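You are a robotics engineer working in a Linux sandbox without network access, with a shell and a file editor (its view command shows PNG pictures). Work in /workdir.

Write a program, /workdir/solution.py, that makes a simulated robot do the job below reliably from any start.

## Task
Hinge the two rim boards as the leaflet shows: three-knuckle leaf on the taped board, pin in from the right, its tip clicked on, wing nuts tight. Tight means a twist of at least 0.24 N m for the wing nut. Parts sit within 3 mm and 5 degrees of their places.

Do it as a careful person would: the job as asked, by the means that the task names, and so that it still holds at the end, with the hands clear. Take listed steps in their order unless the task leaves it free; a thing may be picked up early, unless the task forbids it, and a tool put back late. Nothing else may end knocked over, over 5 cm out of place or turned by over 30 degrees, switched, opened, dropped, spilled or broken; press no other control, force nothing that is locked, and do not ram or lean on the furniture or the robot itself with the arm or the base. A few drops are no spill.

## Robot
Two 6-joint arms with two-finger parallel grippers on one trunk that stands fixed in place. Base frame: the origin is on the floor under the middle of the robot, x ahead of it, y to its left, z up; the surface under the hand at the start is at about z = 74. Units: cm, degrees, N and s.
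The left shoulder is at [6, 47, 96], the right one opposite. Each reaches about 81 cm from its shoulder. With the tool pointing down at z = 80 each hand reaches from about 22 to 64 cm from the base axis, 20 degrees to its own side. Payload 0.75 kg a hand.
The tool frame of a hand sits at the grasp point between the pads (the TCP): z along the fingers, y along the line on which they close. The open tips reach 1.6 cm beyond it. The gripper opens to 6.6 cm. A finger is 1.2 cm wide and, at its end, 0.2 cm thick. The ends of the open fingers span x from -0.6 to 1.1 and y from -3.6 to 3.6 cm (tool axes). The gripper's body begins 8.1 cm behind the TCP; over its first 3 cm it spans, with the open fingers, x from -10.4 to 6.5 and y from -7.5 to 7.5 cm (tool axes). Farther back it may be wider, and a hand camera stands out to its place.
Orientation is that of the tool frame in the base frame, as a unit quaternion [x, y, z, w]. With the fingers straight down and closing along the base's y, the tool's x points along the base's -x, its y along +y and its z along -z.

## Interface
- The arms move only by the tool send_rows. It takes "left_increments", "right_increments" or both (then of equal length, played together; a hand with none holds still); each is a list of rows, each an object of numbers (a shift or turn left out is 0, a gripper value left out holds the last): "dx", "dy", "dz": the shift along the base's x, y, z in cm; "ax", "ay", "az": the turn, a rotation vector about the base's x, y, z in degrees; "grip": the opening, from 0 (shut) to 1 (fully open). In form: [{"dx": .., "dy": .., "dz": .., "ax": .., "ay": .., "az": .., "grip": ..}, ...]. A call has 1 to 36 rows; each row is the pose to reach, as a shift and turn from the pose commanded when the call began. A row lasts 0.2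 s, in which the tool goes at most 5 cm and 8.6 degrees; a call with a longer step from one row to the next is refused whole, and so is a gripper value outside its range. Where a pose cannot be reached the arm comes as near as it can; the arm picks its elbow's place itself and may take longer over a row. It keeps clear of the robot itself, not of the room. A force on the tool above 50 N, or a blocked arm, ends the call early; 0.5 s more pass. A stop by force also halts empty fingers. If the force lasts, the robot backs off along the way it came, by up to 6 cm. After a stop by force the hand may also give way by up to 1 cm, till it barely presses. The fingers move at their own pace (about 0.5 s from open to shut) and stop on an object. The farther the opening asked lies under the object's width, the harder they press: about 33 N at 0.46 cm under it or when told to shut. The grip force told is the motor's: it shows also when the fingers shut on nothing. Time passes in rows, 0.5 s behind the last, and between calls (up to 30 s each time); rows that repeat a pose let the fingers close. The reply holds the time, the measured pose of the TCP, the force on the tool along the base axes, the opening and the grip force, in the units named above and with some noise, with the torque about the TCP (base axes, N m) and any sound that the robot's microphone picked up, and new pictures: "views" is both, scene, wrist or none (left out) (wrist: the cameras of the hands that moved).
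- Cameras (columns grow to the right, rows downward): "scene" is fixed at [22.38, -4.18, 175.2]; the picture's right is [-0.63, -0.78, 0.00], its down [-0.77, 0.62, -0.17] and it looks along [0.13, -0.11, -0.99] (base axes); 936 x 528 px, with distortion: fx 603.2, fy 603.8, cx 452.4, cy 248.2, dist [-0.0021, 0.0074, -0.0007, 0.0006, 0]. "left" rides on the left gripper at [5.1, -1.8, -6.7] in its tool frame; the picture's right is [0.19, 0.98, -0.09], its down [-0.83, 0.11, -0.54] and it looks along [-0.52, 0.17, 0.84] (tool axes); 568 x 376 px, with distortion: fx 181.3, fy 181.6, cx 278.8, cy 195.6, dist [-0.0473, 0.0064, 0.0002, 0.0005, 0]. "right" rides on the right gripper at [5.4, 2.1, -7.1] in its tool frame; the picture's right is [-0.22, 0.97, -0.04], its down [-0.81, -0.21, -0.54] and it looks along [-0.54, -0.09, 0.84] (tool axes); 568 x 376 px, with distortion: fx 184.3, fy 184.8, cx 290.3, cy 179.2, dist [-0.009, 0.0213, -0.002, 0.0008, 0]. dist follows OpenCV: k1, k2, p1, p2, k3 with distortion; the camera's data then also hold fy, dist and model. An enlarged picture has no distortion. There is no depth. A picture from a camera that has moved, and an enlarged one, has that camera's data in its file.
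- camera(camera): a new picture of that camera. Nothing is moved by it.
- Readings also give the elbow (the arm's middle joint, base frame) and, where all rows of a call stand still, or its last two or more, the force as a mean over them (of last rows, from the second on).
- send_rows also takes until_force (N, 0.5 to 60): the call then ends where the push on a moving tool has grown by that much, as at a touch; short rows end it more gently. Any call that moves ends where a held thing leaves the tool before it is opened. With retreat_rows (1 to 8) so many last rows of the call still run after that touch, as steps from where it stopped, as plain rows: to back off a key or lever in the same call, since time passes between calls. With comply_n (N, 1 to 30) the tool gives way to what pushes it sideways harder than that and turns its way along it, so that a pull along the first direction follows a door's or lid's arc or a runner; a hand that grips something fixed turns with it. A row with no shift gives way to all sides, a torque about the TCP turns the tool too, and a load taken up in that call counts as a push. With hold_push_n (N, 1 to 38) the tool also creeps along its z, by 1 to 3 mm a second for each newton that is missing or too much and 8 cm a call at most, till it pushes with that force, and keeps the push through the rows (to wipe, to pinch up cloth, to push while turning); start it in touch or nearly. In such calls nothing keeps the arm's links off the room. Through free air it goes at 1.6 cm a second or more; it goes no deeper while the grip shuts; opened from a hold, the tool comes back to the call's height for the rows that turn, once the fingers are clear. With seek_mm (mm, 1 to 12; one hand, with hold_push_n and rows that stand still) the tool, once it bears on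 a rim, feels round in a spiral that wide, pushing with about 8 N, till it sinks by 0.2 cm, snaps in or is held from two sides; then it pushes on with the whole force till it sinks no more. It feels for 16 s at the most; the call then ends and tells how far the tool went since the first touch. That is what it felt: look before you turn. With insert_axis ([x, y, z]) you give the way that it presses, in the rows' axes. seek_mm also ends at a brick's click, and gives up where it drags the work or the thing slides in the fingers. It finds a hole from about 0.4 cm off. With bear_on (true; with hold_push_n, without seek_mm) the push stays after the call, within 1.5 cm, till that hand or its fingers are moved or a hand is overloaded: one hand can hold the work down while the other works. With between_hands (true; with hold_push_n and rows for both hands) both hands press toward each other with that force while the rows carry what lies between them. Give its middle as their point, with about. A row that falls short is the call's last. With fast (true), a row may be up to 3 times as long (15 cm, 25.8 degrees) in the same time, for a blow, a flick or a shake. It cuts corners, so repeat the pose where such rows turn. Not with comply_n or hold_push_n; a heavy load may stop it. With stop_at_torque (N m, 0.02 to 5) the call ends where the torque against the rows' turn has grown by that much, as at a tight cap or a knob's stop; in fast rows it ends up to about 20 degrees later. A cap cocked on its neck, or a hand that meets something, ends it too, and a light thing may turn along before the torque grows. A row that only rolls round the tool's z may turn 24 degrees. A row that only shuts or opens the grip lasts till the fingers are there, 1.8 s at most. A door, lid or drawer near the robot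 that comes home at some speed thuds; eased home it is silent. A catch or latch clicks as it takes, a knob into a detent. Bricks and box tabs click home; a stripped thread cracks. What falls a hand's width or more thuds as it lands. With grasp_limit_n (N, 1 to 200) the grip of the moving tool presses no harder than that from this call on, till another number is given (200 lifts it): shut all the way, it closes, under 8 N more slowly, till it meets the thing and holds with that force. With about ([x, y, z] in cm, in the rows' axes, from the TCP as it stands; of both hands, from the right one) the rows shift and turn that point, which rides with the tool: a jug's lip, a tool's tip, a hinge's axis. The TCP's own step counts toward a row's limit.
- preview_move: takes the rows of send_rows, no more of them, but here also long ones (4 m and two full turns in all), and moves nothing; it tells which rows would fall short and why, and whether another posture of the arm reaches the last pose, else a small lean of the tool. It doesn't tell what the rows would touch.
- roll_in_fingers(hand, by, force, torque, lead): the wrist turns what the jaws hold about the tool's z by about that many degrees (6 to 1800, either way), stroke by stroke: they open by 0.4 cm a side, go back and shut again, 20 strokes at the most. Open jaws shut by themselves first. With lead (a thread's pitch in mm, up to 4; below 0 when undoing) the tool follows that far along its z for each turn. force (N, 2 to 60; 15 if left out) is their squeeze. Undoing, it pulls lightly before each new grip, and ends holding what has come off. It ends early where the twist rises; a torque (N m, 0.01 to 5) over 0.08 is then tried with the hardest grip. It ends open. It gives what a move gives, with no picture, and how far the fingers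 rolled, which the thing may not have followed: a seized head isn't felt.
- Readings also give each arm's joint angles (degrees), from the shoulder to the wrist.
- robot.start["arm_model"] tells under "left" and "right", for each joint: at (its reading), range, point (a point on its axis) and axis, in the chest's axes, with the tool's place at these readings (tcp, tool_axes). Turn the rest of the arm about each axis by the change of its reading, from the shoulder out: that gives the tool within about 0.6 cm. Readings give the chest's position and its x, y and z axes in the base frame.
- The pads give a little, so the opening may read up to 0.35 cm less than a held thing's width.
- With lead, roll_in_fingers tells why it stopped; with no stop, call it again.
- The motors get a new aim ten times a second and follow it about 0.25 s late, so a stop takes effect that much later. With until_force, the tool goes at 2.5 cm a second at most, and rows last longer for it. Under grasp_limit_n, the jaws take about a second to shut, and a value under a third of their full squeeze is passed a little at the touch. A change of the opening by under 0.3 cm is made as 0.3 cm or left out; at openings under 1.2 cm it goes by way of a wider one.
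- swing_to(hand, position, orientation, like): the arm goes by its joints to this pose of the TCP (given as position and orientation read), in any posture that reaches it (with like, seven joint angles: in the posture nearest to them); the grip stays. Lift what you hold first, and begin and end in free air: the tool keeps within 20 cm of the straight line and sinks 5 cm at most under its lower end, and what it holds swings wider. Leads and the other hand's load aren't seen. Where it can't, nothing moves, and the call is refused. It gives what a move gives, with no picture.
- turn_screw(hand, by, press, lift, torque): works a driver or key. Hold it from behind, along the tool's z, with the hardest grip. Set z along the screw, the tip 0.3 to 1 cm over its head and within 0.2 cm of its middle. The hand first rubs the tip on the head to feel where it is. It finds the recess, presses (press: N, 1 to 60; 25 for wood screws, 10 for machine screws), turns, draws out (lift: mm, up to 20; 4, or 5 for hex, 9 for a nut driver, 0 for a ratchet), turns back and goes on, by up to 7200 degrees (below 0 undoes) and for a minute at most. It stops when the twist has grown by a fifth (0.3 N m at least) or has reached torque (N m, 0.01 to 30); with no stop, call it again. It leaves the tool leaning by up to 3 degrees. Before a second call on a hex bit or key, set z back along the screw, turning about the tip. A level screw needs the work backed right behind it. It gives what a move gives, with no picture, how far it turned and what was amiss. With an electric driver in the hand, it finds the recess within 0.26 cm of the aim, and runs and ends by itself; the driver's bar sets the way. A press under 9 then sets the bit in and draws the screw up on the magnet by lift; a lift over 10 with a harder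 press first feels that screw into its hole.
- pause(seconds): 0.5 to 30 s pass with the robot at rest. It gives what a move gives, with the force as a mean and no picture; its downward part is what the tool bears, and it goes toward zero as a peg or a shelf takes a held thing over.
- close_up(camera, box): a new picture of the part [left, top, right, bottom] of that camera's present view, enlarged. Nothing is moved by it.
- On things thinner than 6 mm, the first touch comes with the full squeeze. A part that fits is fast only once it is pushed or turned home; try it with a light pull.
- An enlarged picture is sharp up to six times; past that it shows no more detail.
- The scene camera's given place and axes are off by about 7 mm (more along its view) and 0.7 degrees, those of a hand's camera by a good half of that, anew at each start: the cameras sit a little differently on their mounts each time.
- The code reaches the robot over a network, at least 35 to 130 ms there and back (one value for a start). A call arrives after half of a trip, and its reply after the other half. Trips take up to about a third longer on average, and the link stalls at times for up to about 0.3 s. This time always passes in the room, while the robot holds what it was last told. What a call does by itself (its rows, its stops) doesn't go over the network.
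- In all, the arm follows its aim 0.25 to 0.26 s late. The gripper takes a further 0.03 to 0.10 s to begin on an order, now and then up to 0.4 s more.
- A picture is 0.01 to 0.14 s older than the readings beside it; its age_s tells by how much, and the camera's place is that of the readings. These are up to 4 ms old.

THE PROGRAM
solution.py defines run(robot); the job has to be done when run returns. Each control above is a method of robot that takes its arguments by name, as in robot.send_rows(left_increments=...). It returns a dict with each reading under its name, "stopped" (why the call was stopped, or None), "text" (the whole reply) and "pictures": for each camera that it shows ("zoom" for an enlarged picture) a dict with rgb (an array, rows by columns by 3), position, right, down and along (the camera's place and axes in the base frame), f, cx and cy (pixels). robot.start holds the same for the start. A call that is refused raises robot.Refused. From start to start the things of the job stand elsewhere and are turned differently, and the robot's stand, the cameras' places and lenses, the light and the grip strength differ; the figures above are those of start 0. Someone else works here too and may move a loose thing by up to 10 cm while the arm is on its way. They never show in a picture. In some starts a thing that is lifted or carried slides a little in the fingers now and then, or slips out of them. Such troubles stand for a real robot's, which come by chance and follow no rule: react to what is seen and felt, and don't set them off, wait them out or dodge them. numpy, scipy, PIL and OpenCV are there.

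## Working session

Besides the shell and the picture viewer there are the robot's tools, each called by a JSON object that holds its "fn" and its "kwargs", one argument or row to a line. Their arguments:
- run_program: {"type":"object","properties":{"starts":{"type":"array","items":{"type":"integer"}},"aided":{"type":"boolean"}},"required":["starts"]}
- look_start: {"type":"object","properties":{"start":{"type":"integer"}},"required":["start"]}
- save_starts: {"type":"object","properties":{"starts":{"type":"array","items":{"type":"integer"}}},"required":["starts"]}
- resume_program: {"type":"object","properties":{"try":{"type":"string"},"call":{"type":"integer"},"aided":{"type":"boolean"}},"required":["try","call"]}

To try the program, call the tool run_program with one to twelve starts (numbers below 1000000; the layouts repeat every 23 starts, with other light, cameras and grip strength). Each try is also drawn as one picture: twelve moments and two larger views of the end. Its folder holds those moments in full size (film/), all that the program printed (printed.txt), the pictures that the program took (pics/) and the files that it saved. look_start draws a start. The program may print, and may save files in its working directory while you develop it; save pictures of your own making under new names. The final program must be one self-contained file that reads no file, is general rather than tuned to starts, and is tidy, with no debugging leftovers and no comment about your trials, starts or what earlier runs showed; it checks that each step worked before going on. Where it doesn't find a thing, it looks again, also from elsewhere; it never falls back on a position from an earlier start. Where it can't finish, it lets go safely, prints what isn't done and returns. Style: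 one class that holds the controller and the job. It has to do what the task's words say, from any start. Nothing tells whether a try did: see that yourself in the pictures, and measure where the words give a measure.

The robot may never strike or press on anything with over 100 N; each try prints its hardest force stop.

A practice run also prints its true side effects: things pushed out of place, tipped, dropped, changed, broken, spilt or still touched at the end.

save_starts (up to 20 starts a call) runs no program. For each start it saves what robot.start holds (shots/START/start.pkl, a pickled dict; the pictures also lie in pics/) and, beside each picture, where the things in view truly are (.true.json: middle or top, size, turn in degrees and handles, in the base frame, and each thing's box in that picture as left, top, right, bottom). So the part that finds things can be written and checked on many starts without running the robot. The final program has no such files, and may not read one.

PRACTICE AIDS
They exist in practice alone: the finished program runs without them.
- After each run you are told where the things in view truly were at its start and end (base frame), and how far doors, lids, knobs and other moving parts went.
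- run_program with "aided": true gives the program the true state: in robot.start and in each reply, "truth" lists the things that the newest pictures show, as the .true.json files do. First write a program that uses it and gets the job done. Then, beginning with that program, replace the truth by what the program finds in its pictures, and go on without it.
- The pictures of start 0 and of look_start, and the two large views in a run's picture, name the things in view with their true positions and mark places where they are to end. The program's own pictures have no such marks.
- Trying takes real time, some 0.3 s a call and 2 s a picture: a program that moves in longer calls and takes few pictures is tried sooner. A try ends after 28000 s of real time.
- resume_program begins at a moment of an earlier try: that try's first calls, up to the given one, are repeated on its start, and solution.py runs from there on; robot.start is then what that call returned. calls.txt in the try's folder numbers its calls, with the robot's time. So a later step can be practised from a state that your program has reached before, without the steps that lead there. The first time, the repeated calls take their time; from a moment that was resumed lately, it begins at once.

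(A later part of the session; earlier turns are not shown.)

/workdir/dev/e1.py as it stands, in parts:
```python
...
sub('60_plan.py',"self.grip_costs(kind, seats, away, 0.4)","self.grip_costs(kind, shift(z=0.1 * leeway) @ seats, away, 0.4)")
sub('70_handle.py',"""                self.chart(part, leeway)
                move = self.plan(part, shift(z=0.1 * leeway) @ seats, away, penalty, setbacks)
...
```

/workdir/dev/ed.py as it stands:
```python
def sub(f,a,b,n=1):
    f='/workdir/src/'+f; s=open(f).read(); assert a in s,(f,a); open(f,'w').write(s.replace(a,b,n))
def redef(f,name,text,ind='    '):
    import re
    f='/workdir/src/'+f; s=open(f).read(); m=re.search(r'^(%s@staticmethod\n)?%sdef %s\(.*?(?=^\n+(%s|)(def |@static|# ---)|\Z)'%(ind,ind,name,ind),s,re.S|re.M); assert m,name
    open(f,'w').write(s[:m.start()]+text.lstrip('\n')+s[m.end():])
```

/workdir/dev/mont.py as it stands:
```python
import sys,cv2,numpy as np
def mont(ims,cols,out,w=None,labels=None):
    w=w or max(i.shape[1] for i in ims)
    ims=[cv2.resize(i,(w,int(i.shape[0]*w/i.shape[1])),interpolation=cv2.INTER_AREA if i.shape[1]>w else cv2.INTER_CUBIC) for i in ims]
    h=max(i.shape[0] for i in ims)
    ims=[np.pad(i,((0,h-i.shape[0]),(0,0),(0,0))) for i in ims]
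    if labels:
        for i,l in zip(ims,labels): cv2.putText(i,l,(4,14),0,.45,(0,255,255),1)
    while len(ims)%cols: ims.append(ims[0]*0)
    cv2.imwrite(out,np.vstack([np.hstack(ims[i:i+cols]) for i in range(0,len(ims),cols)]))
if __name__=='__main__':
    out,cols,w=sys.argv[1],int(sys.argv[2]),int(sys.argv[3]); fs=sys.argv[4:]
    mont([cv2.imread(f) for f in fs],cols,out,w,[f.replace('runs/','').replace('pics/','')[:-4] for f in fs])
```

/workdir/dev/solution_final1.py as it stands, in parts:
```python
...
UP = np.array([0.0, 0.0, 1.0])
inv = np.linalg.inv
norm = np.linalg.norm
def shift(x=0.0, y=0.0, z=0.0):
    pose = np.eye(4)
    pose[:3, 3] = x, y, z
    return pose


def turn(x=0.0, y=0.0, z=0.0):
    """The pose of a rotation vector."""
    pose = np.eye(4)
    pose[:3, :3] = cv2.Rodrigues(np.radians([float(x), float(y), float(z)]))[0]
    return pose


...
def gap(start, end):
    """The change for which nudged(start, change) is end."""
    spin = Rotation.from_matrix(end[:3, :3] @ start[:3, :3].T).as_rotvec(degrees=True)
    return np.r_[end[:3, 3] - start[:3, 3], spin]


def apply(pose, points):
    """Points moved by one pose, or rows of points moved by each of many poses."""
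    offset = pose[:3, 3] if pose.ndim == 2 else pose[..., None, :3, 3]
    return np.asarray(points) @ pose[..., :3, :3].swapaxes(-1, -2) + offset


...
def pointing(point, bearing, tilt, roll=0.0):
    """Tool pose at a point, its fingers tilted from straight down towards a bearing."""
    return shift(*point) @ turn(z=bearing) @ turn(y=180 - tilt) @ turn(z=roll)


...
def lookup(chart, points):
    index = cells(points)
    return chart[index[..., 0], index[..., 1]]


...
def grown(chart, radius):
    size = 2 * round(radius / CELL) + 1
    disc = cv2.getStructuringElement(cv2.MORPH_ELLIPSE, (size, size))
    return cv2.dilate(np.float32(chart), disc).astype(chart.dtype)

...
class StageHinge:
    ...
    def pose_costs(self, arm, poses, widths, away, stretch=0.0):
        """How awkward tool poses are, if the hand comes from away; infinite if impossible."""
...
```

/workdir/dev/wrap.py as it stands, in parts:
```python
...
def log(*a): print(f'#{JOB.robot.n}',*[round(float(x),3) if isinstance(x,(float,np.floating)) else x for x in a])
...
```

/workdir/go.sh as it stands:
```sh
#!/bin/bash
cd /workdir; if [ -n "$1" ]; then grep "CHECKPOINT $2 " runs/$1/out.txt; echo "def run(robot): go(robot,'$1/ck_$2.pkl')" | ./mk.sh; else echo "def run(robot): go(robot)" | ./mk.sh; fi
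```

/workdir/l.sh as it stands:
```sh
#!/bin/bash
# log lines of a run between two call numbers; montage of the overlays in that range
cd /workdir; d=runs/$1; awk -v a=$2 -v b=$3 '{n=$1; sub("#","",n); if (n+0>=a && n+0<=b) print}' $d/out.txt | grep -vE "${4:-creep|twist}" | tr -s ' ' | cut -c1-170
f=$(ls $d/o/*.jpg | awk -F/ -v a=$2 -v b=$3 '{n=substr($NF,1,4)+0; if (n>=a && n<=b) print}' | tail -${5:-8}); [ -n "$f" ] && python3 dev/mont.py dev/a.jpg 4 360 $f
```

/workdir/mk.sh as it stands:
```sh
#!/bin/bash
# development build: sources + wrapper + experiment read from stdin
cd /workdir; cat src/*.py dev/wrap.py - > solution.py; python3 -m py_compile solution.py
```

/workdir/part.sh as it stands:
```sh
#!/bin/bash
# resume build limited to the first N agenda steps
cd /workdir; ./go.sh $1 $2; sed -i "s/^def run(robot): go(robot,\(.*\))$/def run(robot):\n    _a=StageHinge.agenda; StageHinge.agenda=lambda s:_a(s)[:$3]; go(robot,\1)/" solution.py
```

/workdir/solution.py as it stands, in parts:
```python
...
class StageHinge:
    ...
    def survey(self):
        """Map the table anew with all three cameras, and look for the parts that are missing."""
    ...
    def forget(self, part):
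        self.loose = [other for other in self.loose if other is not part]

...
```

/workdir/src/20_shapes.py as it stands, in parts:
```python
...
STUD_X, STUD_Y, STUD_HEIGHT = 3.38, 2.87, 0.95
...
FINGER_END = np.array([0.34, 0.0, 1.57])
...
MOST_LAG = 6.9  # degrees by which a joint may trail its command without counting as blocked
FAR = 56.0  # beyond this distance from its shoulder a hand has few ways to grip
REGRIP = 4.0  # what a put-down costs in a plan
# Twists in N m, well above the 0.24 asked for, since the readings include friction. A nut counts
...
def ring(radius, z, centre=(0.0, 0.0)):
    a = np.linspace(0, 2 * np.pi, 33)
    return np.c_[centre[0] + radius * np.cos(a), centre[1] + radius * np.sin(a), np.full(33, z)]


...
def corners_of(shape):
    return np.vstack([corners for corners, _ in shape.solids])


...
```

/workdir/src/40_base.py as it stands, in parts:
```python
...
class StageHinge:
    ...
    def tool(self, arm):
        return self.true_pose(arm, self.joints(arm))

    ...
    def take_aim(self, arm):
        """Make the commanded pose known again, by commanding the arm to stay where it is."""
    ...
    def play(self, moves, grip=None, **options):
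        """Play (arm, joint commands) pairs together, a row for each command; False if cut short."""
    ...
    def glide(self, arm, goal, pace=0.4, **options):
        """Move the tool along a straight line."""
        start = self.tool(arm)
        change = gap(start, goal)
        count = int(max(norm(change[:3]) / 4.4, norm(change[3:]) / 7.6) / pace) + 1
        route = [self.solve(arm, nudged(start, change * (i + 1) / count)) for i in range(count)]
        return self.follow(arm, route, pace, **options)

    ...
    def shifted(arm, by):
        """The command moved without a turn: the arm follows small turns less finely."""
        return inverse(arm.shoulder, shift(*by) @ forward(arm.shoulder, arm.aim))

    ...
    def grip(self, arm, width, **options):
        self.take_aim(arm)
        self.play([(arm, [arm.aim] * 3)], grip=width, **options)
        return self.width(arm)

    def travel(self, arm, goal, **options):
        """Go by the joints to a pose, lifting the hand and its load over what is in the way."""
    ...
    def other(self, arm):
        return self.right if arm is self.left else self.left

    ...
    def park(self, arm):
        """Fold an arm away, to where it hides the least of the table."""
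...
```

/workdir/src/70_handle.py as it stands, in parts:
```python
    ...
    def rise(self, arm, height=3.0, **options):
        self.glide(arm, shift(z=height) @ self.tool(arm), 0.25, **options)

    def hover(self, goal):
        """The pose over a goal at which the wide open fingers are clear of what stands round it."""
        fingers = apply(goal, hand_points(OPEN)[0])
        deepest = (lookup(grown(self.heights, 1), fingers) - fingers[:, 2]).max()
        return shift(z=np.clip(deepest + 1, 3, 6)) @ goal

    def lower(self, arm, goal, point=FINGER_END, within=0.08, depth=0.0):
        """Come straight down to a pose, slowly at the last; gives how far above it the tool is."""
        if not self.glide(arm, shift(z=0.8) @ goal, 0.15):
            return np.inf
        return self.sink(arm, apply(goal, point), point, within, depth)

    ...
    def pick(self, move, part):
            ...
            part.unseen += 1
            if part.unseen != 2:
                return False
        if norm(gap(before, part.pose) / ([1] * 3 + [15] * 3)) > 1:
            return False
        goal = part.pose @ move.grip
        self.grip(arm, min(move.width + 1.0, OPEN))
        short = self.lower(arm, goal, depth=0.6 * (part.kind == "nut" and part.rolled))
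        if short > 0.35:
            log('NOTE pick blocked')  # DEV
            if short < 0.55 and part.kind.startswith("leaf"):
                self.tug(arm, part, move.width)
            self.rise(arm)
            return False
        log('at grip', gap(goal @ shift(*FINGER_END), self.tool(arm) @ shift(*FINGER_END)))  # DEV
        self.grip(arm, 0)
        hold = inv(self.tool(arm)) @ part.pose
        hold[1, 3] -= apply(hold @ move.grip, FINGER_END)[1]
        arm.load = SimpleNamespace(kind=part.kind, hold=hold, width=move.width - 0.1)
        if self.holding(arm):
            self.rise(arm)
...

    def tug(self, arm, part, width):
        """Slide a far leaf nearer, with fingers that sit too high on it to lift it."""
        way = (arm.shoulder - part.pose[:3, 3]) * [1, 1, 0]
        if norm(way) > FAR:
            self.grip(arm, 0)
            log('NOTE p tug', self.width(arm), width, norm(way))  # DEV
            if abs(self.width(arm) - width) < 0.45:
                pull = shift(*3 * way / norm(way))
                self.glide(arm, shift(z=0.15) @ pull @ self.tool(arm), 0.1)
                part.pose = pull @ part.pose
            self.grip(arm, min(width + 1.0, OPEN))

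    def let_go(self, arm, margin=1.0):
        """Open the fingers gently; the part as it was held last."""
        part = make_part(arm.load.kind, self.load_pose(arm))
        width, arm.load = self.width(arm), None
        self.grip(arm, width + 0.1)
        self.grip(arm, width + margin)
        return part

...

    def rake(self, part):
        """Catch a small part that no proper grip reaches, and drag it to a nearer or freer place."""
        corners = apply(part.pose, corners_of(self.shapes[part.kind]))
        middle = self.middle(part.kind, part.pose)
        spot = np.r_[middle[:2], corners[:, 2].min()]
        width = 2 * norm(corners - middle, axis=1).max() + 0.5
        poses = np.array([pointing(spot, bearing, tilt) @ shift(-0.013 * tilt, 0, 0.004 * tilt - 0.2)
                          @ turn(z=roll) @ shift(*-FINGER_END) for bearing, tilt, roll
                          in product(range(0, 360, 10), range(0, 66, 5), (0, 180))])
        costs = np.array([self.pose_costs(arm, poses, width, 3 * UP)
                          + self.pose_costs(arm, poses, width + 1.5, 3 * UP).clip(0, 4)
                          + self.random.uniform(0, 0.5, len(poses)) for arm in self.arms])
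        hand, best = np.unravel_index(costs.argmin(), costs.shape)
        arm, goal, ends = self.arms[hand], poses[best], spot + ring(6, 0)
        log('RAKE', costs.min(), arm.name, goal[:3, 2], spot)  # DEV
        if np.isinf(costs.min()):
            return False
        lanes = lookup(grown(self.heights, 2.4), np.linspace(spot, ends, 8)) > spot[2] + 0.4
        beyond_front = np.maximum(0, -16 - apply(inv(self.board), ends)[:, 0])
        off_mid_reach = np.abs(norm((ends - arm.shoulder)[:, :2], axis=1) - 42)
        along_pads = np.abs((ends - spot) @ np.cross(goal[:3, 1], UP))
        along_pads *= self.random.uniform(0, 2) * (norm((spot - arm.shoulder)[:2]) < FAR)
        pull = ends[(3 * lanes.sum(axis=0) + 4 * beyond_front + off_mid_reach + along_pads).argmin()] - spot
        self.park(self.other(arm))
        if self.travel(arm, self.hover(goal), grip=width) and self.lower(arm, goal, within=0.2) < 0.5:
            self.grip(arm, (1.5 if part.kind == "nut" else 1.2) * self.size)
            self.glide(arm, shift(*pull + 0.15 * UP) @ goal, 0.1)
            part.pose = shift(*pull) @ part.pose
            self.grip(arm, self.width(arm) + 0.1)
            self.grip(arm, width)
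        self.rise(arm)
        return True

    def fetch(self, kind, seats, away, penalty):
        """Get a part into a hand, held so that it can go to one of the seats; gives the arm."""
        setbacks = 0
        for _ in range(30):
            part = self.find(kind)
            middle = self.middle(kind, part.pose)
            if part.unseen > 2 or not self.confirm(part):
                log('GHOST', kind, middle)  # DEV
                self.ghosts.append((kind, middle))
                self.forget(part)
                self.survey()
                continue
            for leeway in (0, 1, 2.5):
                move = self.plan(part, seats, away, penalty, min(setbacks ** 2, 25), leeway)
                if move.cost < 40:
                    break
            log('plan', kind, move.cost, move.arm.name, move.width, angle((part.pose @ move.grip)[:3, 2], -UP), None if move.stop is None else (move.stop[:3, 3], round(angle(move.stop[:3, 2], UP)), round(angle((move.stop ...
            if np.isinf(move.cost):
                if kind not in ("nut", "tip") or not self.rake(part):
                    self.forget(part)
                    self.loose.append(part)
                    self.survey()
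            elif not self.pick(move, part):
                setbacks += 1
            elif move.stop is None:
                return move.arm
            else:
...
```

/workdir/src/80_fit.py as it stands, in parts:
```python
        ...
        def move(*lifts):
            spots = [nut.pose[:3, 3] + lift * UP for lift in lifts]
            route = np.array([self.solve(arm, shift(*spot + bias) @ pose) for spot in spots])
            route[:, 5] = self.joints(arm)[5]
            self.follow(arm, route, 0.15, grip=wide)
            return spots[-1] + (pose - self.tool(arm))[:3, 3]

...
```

```bash
cd /workdir && grep -E "plan leaf2|sight leaf2|blocked" -B1 runs/068_start282/out.txt | grep -E "plan|sight|sink" | tr -s ' ' | cut -c1-120 | sed -n 5,22p; ./l.sh 068_start236 760 790 "twist" 2 | cut -c1-150| tail -22;  python3 dev/mont.py dev/a.jpg 3 480 $(ls runs/068_start248/o/0183* runs/068_start248/o/0238* runs/068_start282/o/019[7-9]* runs/068_start282/o/023[5-7]* runs/068_start236/o/076[5-9]* runs/068_start236/o/077[6-9]*| head -9)
```

```text
#198 sight leaf2 0.938 [ 0.21 -0.24 0.14 0.17 -0.31 0.01] h 1.734 [-0. -0. 1.] 1.0
#198 plan leaf2 30.397 left 4.371 30.829 (array([64.57, 10.92, 76.57]), 0, 31)
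#200 sight leaf2 0.956 [-0.03 0.02 -0.05 -0.41 0.08 -0.08] h 1.688 [0. 0. 1.] 1.0
#212 creep sink 0.995 [-0.15 0.02] 1.31 [ 0.14 -1.61 -0.81]
#215 sight leaf2 0.947 [ 0.11 -0.09 0.03 0.49 0.41 0.15] h 1.719 [ 0.01 -0.01 1. ] 1.0
#215 plan leaf2 30.72 left 4.371 25.747 (array([64.66, 10.85, 76.58]), 0, 26)
#217 sight leaf2 0.94 [-0.02 0. -0.11 -0.24 -0.24 -0.14] h 1.608 [ 0. -0. 1.] 1.0
#231 creep sink 1.016 [-0.1 0.03] 1.364 [ 0.02 -1.99 -0.77]
#234 sight leaf2 0.96 [ 0.09 -0.12 0.01 -0.21 1.58 0.32] h 1.623 [ 0.03 -0. 1. ] 1.0
#234 plan leaf2 34.281 left 4.371 20.746 (array([64.74, 10.73, 76.54]), 0, 21)
#237 sight leaf2 0.953 [ 0.01 -0.04 0.05 0.16 -1.23 -0.27] h 1.674 [ 0.01 -0. 1. ] 1.0
#249 creep sink 0.901 [-0.16 0.04] 1.326 [ 0.51 -1.51 -0.5 ]
#252 sight leaf2 0.959 [ 0.07 -0.09 0.05 0.36 -0.26 0.23] h 1.728 [ 0. -0.01 1. ] 1.0
#252 plan leaf2 38.709 left 4.371 30.548 (array([64.81, 10.59, 76.58]), 0, 31)
#254 sight leaf2 0.941 [-0.05 -0.05 -0.15 -0.33 -0. -0.18] h 1.579 [ 0.01 -0. 1. ] 1.0
#263 creep sink 1.074 [-0.16 0.1 ] 1.308 [ 0.14 -1.48 -0.2 ]
#266 sight leaf2 0.947 [ 0.15 -0.14 0.15 0.02 0.35 0.04] h 1.733 [ 0.01 -0. 1. ] 1.0
#266 plan leaf2 34.521 left 4.371 30.681 (array([64.9 , 10.41, 76.6 ]), 0, 31)
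#762 locate tip [ -0.02 0.15 -0.17 -57.54 -77.82 1.69] 0.977
#762 standoff -0.032
#762 CHECKPOINT s3 t 1302.5 real 1658
#764 sight tip 0.792 [ -0.29 -1. -0.05 0.53 0.53 -55.13] h 0.713 [-1. 0.01 0.01] 1.0
#764 plan tip 17.111 left 1.521 22.593 (array([42.74, 7. , 75.86]), 80, 15)
#767 sight tip 0.814 [ 0.02 -0. 0.08 -0.9 0.17 1.32] h 0.837 [-1. 0. -0.] 1.0
#769 creep sink 3.466 [-0.14 0.17] 0.0 [-0.07 -2.06 -0.37]
#770 creep sink 3.479 [-0.2 0.16] 0.3 [ 0.11 -2.42 -0.19]
#771 creep sink 3.482 [-0.22 0.18] 0.6 [ 0.17 -2.79 -0. ]
 #772 ['stopped in row 1 (left hand): the force on the tool passed its limit at 60 N (the readings are from after the stop); the commanded pose is now
#772 NOTE pick blocked
#777 sight tip 0.992 [ 0.04 -0.01 0.01 -0.97 0.16 -0.51] h 0.797 [-1. 0. -0.02] 1.0
#777 plan tip 19.37 left 1.521 24.295 (array([37.2 , -8.66, 75.86]), 80, 25)
#780 sight tip 0.905 [ 0. 0.04 0.08 2.16 -0.37 0.45] h 0.856 [-1. -0. 0.02] 1.0
 #782 ['stopped in row 8 (left hand): the force on the tool passed its limit at 50 N (the readings are from after the stop); the commanded pose is now
#782 NOTE pick blocked
#787 sight tip 0.989 [-0.04 -0.05 0.06 -0.2 0.01 -0.31] h 0.87 [-1. -0. 0.01] 1.0
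#787 plan tip 20.732 left 1.521 29.274 (array([42.74, 7. , 75.86]), 80, 23)
#790 sight tip 0.976 [ 0.01 0.02 -0.01 -1.89 0.34 -0.14] h 0.795 [-1. 0. -0.02] 1.0
```

View /workdir/dev/a.jpg

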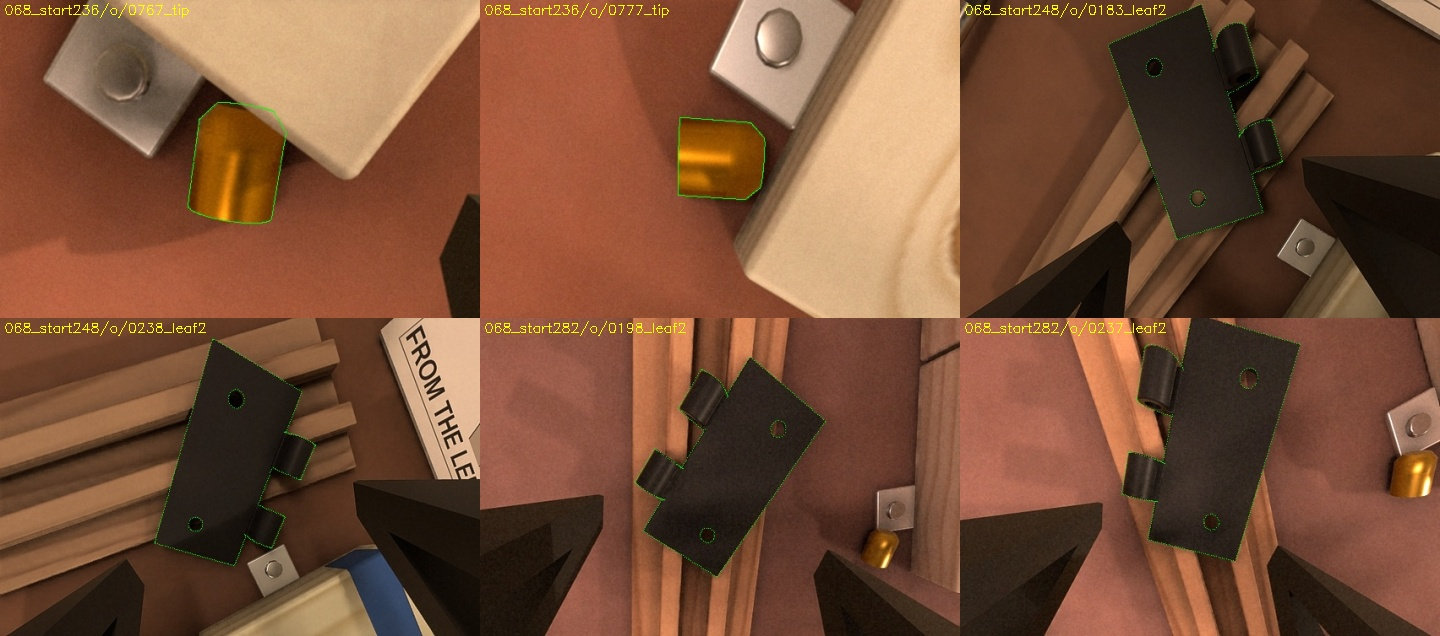

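```bash
cd /workdir && python3 - <<'E'
import sys,re; sys.path.insert(0,'dev')
from ed import *
s=open('src/70_handle.py').read()
a=s.index('    def tug(');b=s.index('    def let_go(')
open('src/70_handle.py','w').write(s[:a]+s[b:])
sub('70_handle.py','''        if short > 0.35:
            log('NOTE pick blocked')  # DEV
            if short < 0.55 and part.kind.startswith("leaf"):
                self.tug(arm, part, move.width)
''','''        by_plate = part.kind.startswith("leaf") and apply(move.grip, FINGER_END)[0] > 1.5
        if short > (0.55 if by_plate else 0.35):  # beside a plate the fingers may land on its rest
            log('NOTE pick blocked')  # DEV
''')
redef('70_handle.py','rake','''
    def rake(self, part):
        """Drag a part that no proper grip reaches to a nearer or freer place.

        A leaf is pressed at one of its holes with the shut fingers; other parts are caught between them.
        """
        kind, leaf = "tip" if part.kind == "pin" else part.kind, part.kind.startswith("leaf")
        corners, middle = apply(part.pose, corners_of(self.shapes[kind])), self.middle(kind, part.pose)
        spot = foot = np.r_[middle[:2], corners[:, 2].min()]
        width = 2 * norm(corners - middle, axis=1).max() + 0.5
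        if leaf:
            hole = np.array([STUD_X, self.random.choice((-STUD_Y, STUD_Y)), 0])
            spot, width = apply(part.pose, self.size * hole), 0
        poses = np.array([pointing(spot, bearing, tilt) @ shift(-0.013 * tilt, 0, 0.004 * tilt - 0.2)
                          @ turn(z=roll) @ shift(*-FINGER_END) for bearing, tilt, roll
                          in product(range(0, 360, 10), range(0, 66, 5), (0, 180))])
        costs = np.array([self.pose_costs(arm, poses, width, 3 * UP)
                          + self.pose_costs(arm, poses, width + 1.5, 3 * UP).clip(0, 4)
                          + self.random.uniform(0, 0.5, len(poses)) for arm in self.arms])
        hand, best = np.unravel_index(costs.argmin(), costs.shape)
        arm, goal = self.arms[hand], poses[best]
        log('RAKE', costs.min(), arm.name, goal[:3, 2], spot)  # DEV
        if np.isinf(costs.min()):
            return False
        pull = self.lane(arm, foot, goal[:3, 1] * (not leaf), 2.4 + leaf)
        log('pull', pull)  # DEV
        self.park(self.other(arm))
        if (self.travel(arm, self.hover(goal), grip=width)
                and self.lower(arm, goal, within=0.2, depth=0.8 * leaf) < 0.5 + leaf):
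            if leaf:
                self.take_aim(arm)
                self.play([(arm, [self.shifted(arm, by - 0.5 * UP) for by in np.linspace(0, pull, 20)])])
            else:
                self.grip(arm, (1.5 if kind == "nut" else 1.2) * self.size)
                self.glide(arm, shift(*pull + 0.15 * UP) @ goal, 0.1)
                self.grip(arm, self.width(arm) + 0.1)
                self.grip(arm, width)
            log('dragged', gap(goal, self.tool(arm)), self.state[arm.name + '_force'])  # DEV
            part.pose = shift(*pull) @ part.pose
        self.rise(arm)
        return True

    def lane(self, arm, foot, closing, margin):
        """The best way to drag a part: clear of other things, toward the middle of the arm's reach
        and, where the arm has the choice, in the line along which its fingers close."""
        ends = foot + ring(6, 0)
        blocked = lookup(grown(self.heights, margin), np.linspace(foot, ends, 8)) > foot[2] + 0.45
        beyond_front = np.maximum(0, -16 - apply(inv(self.board), ends)[:, 0])
        off_mid_reach = np.abs(norm((ends - arm.shoulder)[:, :2], axis=1) - 42)
        along_pads = np.abs((ends - foot) @ np.cross(closing, UP))
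        along_pads *= self.random.uniform(0, 2) * (norm((foot - arm.shoulder)[:2]) < 56)
        return ends[(3 * blocked.sum(axis=0) + 4 * beyond_front + off_mid_reach + along_pads).argmin()] - foot
''')
sub('70_handle.py','if kind not in ("nut", "tip") or not self.rake(part):','if not self.rake(part):')
sub('20_shapes.py','FAR = 56.0  # beyond this distance from its shoulder a hand has few ways to grip\n','')
E
echo "def run(robot): mid(robot,'068_start248/ck_s1.pkl',209,2)" | ./mk.sh; grep -n "def pointing" -A6 src/*.py; grep -n "def take_aim" -A8 src/40_base.py; grep -h "inf leaf\|plan leaf. inf\|plan pin inf" -l runs/0[45]*/out.txt runs/06*/out.txt
```

```text
src/15_kin.py:59:def pointing(point, bearing, tilt, roll=0.0):
src/15_kin.py-60-    """Tool pose at a point, its fingers tilted from straight down towards a bearing."""
src/15_kin.py-61-    return shift(*point) @ turn(z=bearing) @ turn(y=180 - tilt) @ turn(z=roll)
src/15_kin.py-62-
86:    def take_aim(self, arm):
87-        """Make the commanded pose known again, by commanding the arm to stay where it is."""
88-        if arm.aim is None:
89-            arm.aim = self.joints(arm) - self.lags(arm, self.joints(arm)).mean(axis=0)
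90-            pose = forward(arm.shoulder, arm.aim)
91-            with suppress(self.robot.Refused):  # close to the other arm, the estimate has to do
92-                self.note(self.robot.swing_to(
93-                    hand=arm.name, position=pose[:3, 3].tolist(),
94-                    orientation=Rotation.from_matrix(pose[:3, :3]).as_quat().tolist()))
runs/045_start121/out.txt
runs/045_start133/out.txt
runs/060_start222/out.txt
runs/067_start269/out.txt
runs/068_start248/out.txt
```

{"fn": "resume_program", "kwargs": {
  "try": "068_start248",
  "call": 209
}}

```text
start 248: the program ran to its end; ended at 785 s after 200 calls; force stops 0; side effects: none; picture: runs/069_start248/film.png
truly, at the start (base frame, cm): three-knuckle stage hinge leaf middle [48.9, 5.2, 77.1], turned -155.0 degrees; two-knuckle stage hinge leaf middle [60.1, 1.8, 77.1], turned -144.0 degrees; ball-head pin middle [35.4, -15.4, 76.2], turned 21.0 degrees; pin tip middle [35.0, -7.5, 75.6], turned 119.0 degrees; wing nut middle [49.3, -23.7, 75.4], turned 172.0 degrees; wing nut middle [32.8, -27.7, 75.4], turned -42.0 degrees; wing nut middle [46.0, -19.0, 75.4], turned 149.0 degrees; wing nut middle [47.5, -33.8, 75.4], turned 91.0 degrees; pin rest middle [35.4, -15.7, 75.7], turned -69.0 degrees; leaf rest middle [55.0, 3.6, 75.6], turned -109.0 degrees; cross screwdriver middle [53.8, 16.9, 76.4], turned -20.0 degrees; cross-head screw middle [54.5, 27.3, 76.8], turned -114.0 degrees; cross-head screw middle [57.9, 25.8, 76.8], turned -114.0 degrees; screw block middle [56.2, 26.5, 75.8], turned -114.0 degrees; cross-head screw middle [61.3, 24.3, 76.8], turned -114.0 degrees; leaflet middle [73.9, -20.2, 87.5], turned -100.0 degrees
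truly, at the end (base frame, cm): three-knuckle stage hinge leaf middle [51.7, -11.5, 79.1], turned -102.0 degrees; two-knuckle stage hinge leaf middle [47.6, -10.6, 79.1], turned -103.0 degrees; ball-head pin middle [35.4, -15.4, 76.2], turned 21.0 degrees; pin tip middle [35.0, -7.5, 75.6], turned 119.0 degrees; wing nut middle [49.3, -23.7, 75.4], turned 172.0 degrees; wing nut middle [32.8, -27.7, 75.4], turned -42.0 degrees; wing nut middle [46.0, -19.0, 75.4], turned 149.0 degrees; wing nut middle [47.5, -33.8, 75.4], turned 91.0 degrees; wedge middle [48.3, 42.9, 75.7], turned -39.0 degrees; eye hook middle [50.5, 57.4, 77.1], turned -107.0 degrees; cross-head screw middle [51.1, 28.8, 76.8], turned -114.0 degrees; pin rest middle [35.4, -15.7, 75.7], turned -69.0 degrees; cross-head screw middle [54.5, 27.3, 76.8], turned -114.0 degrees; screw block middle [56.2, 26.5, 75.8], turned -114.0 degrees; cross-head screw middle [57.9, 25.8, 76.8], turned -114.0 degrees; hanger block middle [64.2, 59.0, 79.4], turned -148.0 degrees
```

```bash
cd /workdir && ./l.sh 069_start248 209 420 "creep|twist|locate" 8 | head -40 | cut -c1-150; ./part.sh 068_start248 s1 2
```

```text
#215 sight leaf2 0.387 [ -1.21 -0.68 2.04 -14.44 7.93 0.15] h 2.035 [-0.12 0.26 0.96] 1.0
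#217 sight leaf2 0.843 [-3.21 -1.82 1.01 19.31 -4.52 -4.52] h 1.013 [ 0.23 -0.25 0.94] 1.0
#219 sight leaf2 0.871 [ 0.05 -0.03 -0. 0.71 -0.94 0.16] h 1.009 [ 0.23 -0.27 0.93] 1.0
#219 plan leaf2 inf left 4.947 60.247 None
#219 RAKE 3.479 left [ 0.45 -0.54 -0.71] [59.96 2.01 77.3 ]
#219 pull [-4.24 4.24 0. ]
#234 dragged [-4.46 3.5 -1.07 0.37 -0.07 -0.18] [10.1, -11.0, 2.6]
#237 sight leaf2 0.677 [ 1.05 -0.9 1.88 -118.49 129.59 -5.91] h 2.889 [-0.31 0.32 -0.9 ] 1.0
#237 plan leaf2 inf left 4.947 114.549 None
#237 RAKE 1.802 left [ 0.38 -0.32 -0.87] [55.25 5.58 77.69]
#237 pull [-4.24 4.24 0. ]
#250 dragged [-4.14 4.63 -2.18 0.62 0.56 0.07] [9.5, -6.3, 1.1]
#253 sight leaf2 0.637 [ -2.42 2.09 -1.14 -67.75 -140.25 -22.82] h 1.865 [-0.02 0.02 1. ] 1.0
#253 plan leaf2 6.194 left 4.947 14.164 (array([34.37, -0.74, 74.8 ]), 0, 15)
#256 sight leaf2 0.724 [ 0.05 0.06 0.22 172.92 -46.67 -6.37] h 2.083 [-0.06 -0.01 -1. ] 1.0
#259 sight leaf2 0.91 [ 5.24 -1.49 -0.35 46.77 170.44 1.51] h 1.73 [-0. -0.01 1. ] 1.0
#259 plan leaf2 6.947 left 4.947 22.577 (array([35.65, -3.84, 74.8 ]), 0, 22)
#261 sight leaf2 0.97 [-0.08 0.03 -0.14 -0.26 0.6 0.24] h 1.585 [ 0.01 -0. 1. ] 1.0
#272 at grip [-0.16 0.07 -0.18 -0.33 0.58 0.33]
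#275 load leaf2 4.99 0.971 [ 0.01 -0.02 0.08 0.25 0.44 0.25]
#283 at drop [-0.14 -0.07 -0.01 -0.08 -0.15 -0.98]
#288 sight leaf2 0.969 [ 0.04 -0.06 0.07 0.67 -0.28 0.05] h 0.058 [ 0.01 -0. 1. ] 1.0
#288 plan leaf2 1.049 right 4.947 0.735 None
#291 sight leaf2 0.965 [ 0.01 -0.1 -0.11 -1.66 0.57 0.17] h -0.056 [-0.02 -0. 1. ] 1.0
#300 at grip [-0.05 -0.06 -0.06 -0.06 -0.36 -0.16]
#303 load leaf2 4.95 0.954 [-0.01 -0. 0.04 -0.37 0.73 -0.2 ]
#305 load leaf2 4.95 0.935 [-0.02 0.03 0.03 0.22 -0.23 0.29]
#329 load leaf2 4.95 0.903 [ -0.19 0.01 -0.07 -0.99 -11.25 -0.49]
 #330 ['stopped in row 5 (right hand): the held thing left the tool; the commanded pose is now the measured one']
#330 OFFER FAILED leaf2
#332 UNLOAD leaf2 0.0
#360 SURVEY [('pin', 0.84, 36.0, -15.0), ('nut', 0.85, 33.0, -28.0), ('nut', 0.85, 46.0, -19.0), ('nut', 0.83, 50.0, -24.0), ('nut', 0.78, 48.0, -34.0
#362 sight leaf2 0.898 [-0.11 -0.09 -0.07 -0.34 1.22 -1.55] h 3.585 [0.02 0.01 1. ] 1.0
#362 plan leaf2 12.892 right 1.153 14.436 None
#364 sight leaf2 0.768 [ 0.04 0.03 0.06 -0.78 -1.7 0.33] h 3.641 [-0.01 0.02 1. ] 1.0
#371 at grip [ 0.02 -0.04 0.02 -0.16 -0.03 0.28]
#374 load leaf2 1.1 0.961 [ 0.02 -0.01 0.05 0.7 0.86 0.29]
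#376 load leaf2 1.1 0.957 [ 0. -0. 0.03 0.29 -0.02 0.04]
#397 load leaf2 1.1 0.865 [-0.01 0. 0.01 0.24 0.25 0.14]
#403 SEATED leaf2 0.893 [ 0.07 -0.07 0.3 0.18 -2.33 -0.44]
#178 CHECKPOINT s1 t 393.9 real 699
```

{"fn": "resume_program", "kwargs": {
  "try": "068_start248",
  "call": 178
}}

```text
start 248: the program ran to its end; ended at 523 s after 88 calls; force stops 0; side effects: none; picture: runs/070_start248/film.png
truly, at the start (base frame, cm): three-knuckle stage hinge leaf middle [48.9, 5.2, 77.1], turned -155.0 degrees; two-knuckle stage hinge leaf middle [60.1, 1.8, 77.1], turned -144.0 degrees; ball-head pin middle [35.4, -15.4, 76.2], turned 21.0 degrees; pin tip middle [35.0, -7.5, 75.6], turned 119.0 degrees; wing nut middle [49.3, -23.7, 75.4], turned 172.0 degrees; wing nut middle [32.8, -27.7, 75.4], turned -42.0 degrees; wing nut middle [46.0, -19.0, 75.4], turned 149.0 degrees; wing nut middle [47.5, -33.8, 75.4], turned 91.0 degrees; pin rest middle [35.4, -15.7, 75.7], turned -69.0 degrees; leaf rest middle [55.0, 3.6, 75.6], turned -109.0 degrees; cross screwdriver middle [53.8, 16.9, 76.4], turned -20.0 degrees; cross-head screw middle [54.5, 27.3, 76.8], turned -114.0 degrees; cross-head screw middle [57.9, 25.8, 76.8], turned -114.0 degrees; screw block middle [56.2, 26.5, 75.8], turned -114.0 degrees; cross-head screw middle [61.3, 24.3, 76.8], turned -114.0 degrees; leaflet middle [73.9, -20.2, 87.5], turned -100.0 degrees
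truly, at the end (base frame, cm): three-knuckle stage hinge leaf middle [51.8, -11.5, 79.1], turned -103.0 degrees; two-knuckle stage hinge leaf middle [47.7, -10.6, 79.1], turned -102.0 degrees; ball-head pin middle [35.4, -15.4, 76.2], turned 21.0 degrees; pin tip middle [35.0, -7.5, 75.6], turned 119.0 degrees; wing nut middle [49.3, -23.7, 75.4], turned 172.0 degrees; wing nut middle [32.8, -27.7, 75.4], turned -42.0 degrees; wing nut middle [46.0, -19.0, 75.4], turned 149.0 degrees; wing nut middle [47.5, -33.8, 75.4], turned 91.0 degrees; wedge middle [48.3, 42.9, 75.7], turned -39.0 degrees; eye hook middle [50.5, 57.4, 77.1], turned -107.0 degrees; cross-head screw middle [51.1, 28.8, 76.8], turned -114.0 degrees; pin rest middle [35.4, -15.7, 75.7], turned -69.0 degrees; cross-head screw middle [54.5, 27.3, 76.8], turned -114.0 degrees; screw block middle [56.2, 26.5, 75.8], turned -114.0 degrees; cross-head screw middle [57.9, 25.8, 76.8], turned -114.0 degrees; hanger block middle [64.2, 59.0, 79.4], turned -148.0 degrees
```

```bash
cd /workdir && ./l.sh 070_start248 178 270 "creep|twist|locate|sight" 1 | head -8 | cut -c1-150; grep "CHECKPOINT s1" runs/068_start{190,236}/out.txt runs/063_start241/out.txt; ./part.sh 068_start282 s1 2
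```

```text
#180 plan leaf2 26.9 right 4.063 30.53 (array([ 37.97, -27.46, 75.6 ]), 0, 30)
#207 at grip [-0.01 0.05 0.44 0.97 -0.29 -0.59]
#210 load leaf2 4.03 0.956 [ 0.07 0.09 0.04 -1.94 -0.45 1.11]
#217 at drop [-0.04 -0.14 0.16 0.33 1.89 -1.92]
#223 plan leaf2 0.783 right 4.947 7.419 None
#236 at grip [-0.07 -0.04 -0.06 0.13 -0.08 -0.32]
#239 load leaf2 4.99 0.983 [ 0.01 -0. 0.01 0.12 0.29 0.14]
#242 load leaf2 4.99 0.919 [-0.01 -0.01 0.01 0.04 -0.02 -0.03]
runs/068_start190/out.txt:#168 CHECKPOINT s1 t 363.0 real 681
runs/068_start236/out.txt:#552 CHECKPOINT s1 t 1013.9 real 1340
runs/063_start241/out.txt:#165 CHECKPOINT s1 t 387.3 real 721
#169 CHECKPOINT s1 t 368.0 real 576
```

{"fn": "resume_program", "kwargs": {
  "try": "068_start282",
  "call": 169
}}

```text
start 282: the program ran to its end; ended at 548 s after 115 calls; force stops 0; side effects: none; picture: runs/071_start282/film.png
truly, at the start (base frame, cm): three-knuckle stage hinge leaf middle [55.7, 19.6, 77.3], turned 22.0 degrees; two-knuckle stage hinge leaf middle [65.4, 9.7, 77.3], turned -78.0 degrees; ball-head pin middle [38.6, 1.9, 76.3], turned -10.0 degrees; pin tip middle [53.6, 7.2, 75.7], turned 125.0 degrees; wing nut middle [50.5, -14.8, 75.4], turned 139.0 degrees; wing nut middle [41.6, -22.1, 75.4], turned 169.0 degrees; wing nut middle [52.9, -19.9, 75.4], turned -121.0 degrees; wing nut middle [55.3, -24.3, 75.4], turned -74.0 degrees; pin rest middle [38.4, 2.1, 75.7], turned -148.0 degrees
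truly, at the end (base frame, cm): three-knuckle stage hinge leaf middle [57.2, -7.2, 79.4], turned -125.0 degrees; two-knuckle stage hinge leaf middle [53.6, -4.5, 79.4], turned -125.0 degrees; ball-head pin middle [38.6, 1.9, 76.3], turned -10.0 degrees; pin tip middle [53.6, 7.2, 75.7], turned 125.0 degrees; wing nut middle [50.5, -14.8, 75.4], turned 139.0 degrees; wing nut middle [41.6, -22.1, 75.4], turned 169.0 degrees; wing nut middle [52.9, -19.9, 75.4], turned -121.0 degrees; wing nut middle [55.3, -24.3, 75.4], turned -74.0 degrees
```

```bash
cd /workdir && ./l.sh 071_start282 169 290 "creep|twist|locate|sight" 1 | head -12 | cut -c1-150; echo; grep -h SEATED runs/07[01]*/out.txt; grep -E "sink|sight tip|at grip" runs/068_start236/out.txt | awk '{n=substr($1,2)+0} n>=780 && n<=815' | tr -s ' ' | cut -c1-110 | head -14; grep -n "def play" -A42 src/40_base.py
```

```text
#171 plan leaf2 35.109 left 4.371 39.967 (array([ 40.27, -14. , 75.64]), 0, 40)
#196 at grip [-0.03 -0.03 0.44 -1.14 0.75 0.83]
#199 load leaf2 4.35 0.962 [ 0.01 0.03 0.01 -0.6 -0.04 -0.33]
#207 at drop [-0.06 0.21 -0.01 1.64 -1.14 -0.68]
#213 plan leaf2 8.878 right 5.322 3.681 (array([ 33.01, -12. , 74.84]), 0, 0)
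#223 at grip [ 0.04 0.07 0.03 0.16 -0.24 0.14]
#226 load leaf2 5.34 0.956 [ 0.02 0.02 0.01 -0.17 -0.06 -0.3 ]
#234 at drop [ 0.02 -0.01 -0.02 0.42 0.13 -0.03]
#239 plan leaf2 4.165 left 5.322 36.886 None
#250 at grip [ 0.01 0.02 0.03 0.04 0.04 -0.31]
#253 load leaf2 5.34 0.955 [ 0. -0. 0.04 0.23 0.56 -0.24]
#257 load leaf2 5.34 0.883 [ 0.04 -0.01 0.06 -0.01 0.91 0.08]

#263 SEATED leaf2 0.91 [ 0.04  0.05  0.07 -0.05 -0.59  0.33]
#265 SEATED leaf3 0.944 [ 0.03  0.05  0.06 -0.32 -1.22 -0.56]
#280 SEATED leaf2 0.922 [ 0.05 -0.01  0.03  0.92  0.57 -0.15]
#282 SEATED leaf3 0.88 [-0.   -0.02  0.05  0.19  0.4  -0.11]
#780 sight tip 0.905 [ 0. 0.04 0.08 2.16 -0.37 0.45] h 0.856 [-1. -0. 0.02] 1.0
#787 sight tip 0.989 [-0.04 -0.05 0.06 -0.2 0.01 -0.31] h 0.87 [-1. -0. 0.01] 1.0
#790 sight tip 0.976 [ 0.01 0.02 -0.01 -1.89 0.34 -0.14] h 0.795 [-1. 0. -0.02] 1.0
#792 creep sink 0.745 [-0.03 -0.11] 0.0 [-0.13 0.55 -0.21]
#793 creep sink 0.398 [ 0.04 -0.16] 0.0 [-0.14 0.5 0.08]
#794 creep sink 0.437 [-0.09 -0.04] 0.0 [0.01 0.64 0.62]
#795 creep sink 0.36 [-0.16 -0. ] 0.0 [0.14 0.68 0.39]
#796 creep sink 0.251 [-0.07 -0.05] 0.0 [ 0.18 0.67 -0.05]
#797 creep sink 0.074 [ 0.08 -0.12] 0.0 [0.25 0.8 0. ]
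#798 creep sink 0.197 [ 0.03 -0.11] 0.0 [0.17 0.66 0.82]
#799 creep sink 0.196 [ 0.02 -0.1 ] 0.0 [0.24 0.86 0.59]
#800 creep sink 0.215 [-0.09 -0.02] 0.0 [0.26 1.04 0.45]
#801 creep sink 0.216 [-0.11 0.01] 0.0 [0.3 1.02 0.11]
#802 creep sink 0.081 [-0.02 -0.06] 0.0 [0.4 0.93 0.33]
100:    def play(self, moves, grip=None, **options):
101-        """Play (arm, joint commands) pairs together, a row for each command; False if cut short."""
102-        for first in range(0, len(moves[0][1]), 36):
103-            rows = {}
104-            for arm, path in moves:
105-                start = forward(arm.shoulder, arm.aim)
106-                changes = [gap(start, forward(arm.shoulder, q)) for q in path[first:first + 36]]
107-                extra = {} if grip is None else {"grip": float(np.clip(grip / OPEN, 0, 1))}
108-                rows[arm.name + "_increments"] = [
109-                    dict(zip(("dx", "dy", "dz", "ax", "ay", "az"), change.tolist()), **extra)
110-                    for change in changes]
111-            self.note(self.robot.send_rows(**rows, **options))
112-            whole = not self.state["stopped"] and "out of reach" not in self.state["text"]
113-            for arm, path in moves:
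114-                arm.aim, arm.parked = path[first:first + 36][-1], False
115-            if not whole:
116-                self.left.aim = self.right.aim = None
117-                return False
118-        return True
119-
120-    def commands(self, arm, route, pace):
121-        """Commands that take the joints along a route, each joint led by its lag."""
122-        self.take_aim(arm)
123-        q, aim, path = self.joints(arm), arm.aim, []
124-        anchor, sense = q, np.zeros(6)
125-        for goal in route:
126-            going = np.abs(goal - anchor) > 0.1
127-            sense = np.where(going, np.sign(goal - anchor), sense)
128-            anchor = np.where(going, goal, anchor)
129-            rising, falling = self.lags(arm, goal)
130-            lag = (rising + falling + sense * (rising - falling)) / 2
131-            if np.abs(q - lag - aim).max() > 0.7:
132-                path += self.steps(arm, aim, q - lag, 1.0)
133-                aim = q - lag
134-            path += self.steps(arm, aim, goal - lag, pace)
135-            q, aim = goal, goal - lag
136-        return path
137-
138-    @staticmethod
139-    def steps(arm, start, end, pace):
140-        """Evenly spaced joint commands, each within pace times the longest row."""
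141-        rates = [jacobian(arm.shoulder, start + t * (end - start)) @ (end - start)
142-                 for t in (0, 0.5, 1)]
```

```bash
cd /workdir && python3 - <<'E'
import sys,re; sys.path.insert(0,'dev')
from ed import *
sub('70_handle.py','        if not self.glide(arm, shift(z=0.8) @ goal, 0.15):\n','        if not self.glide(arm, shift(z=0.8) @ goal, 0.15) or (self.tool(arm) - goal)[2, 3] > 2:\n')
sub('70_handle.py','        setbacks = 0\n','        setbacks, may_rake = 0, kind in ("nut", "tip")\n')
sub('70_handle.py','''                if not self.rake(part):
                    self.forget(part)
                    self.loose.append(part)
                    self.survey()
''','''                if not (may_rake and self.rake(part)):
                    self.forget(part)
                    self.loose.append(part)
                    self.survey()
                may_rake = True
''')
E
python3 dev/final.py && cp solution.py dev/solution_final2.py && wc solution.py && grep -nE "DEV|log\(|checkpoint|open\(|pickle|truth" solution.py; python3 -c "import solution; print(solution.run)"
```

```text
unused def __init__
unused globals []
undefined set()
2176 lines; >100: 48 >110: []
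  2175  13307 108877 solution.py
566:    return np.diff(np.log(rgb + 6), axis=-1)
1069:        light = np.log((rgb.sum(axis=-1) + 10) / (self.table_colour.sum() + 10))
<function run at 0x7f05ade5a2a0>
```

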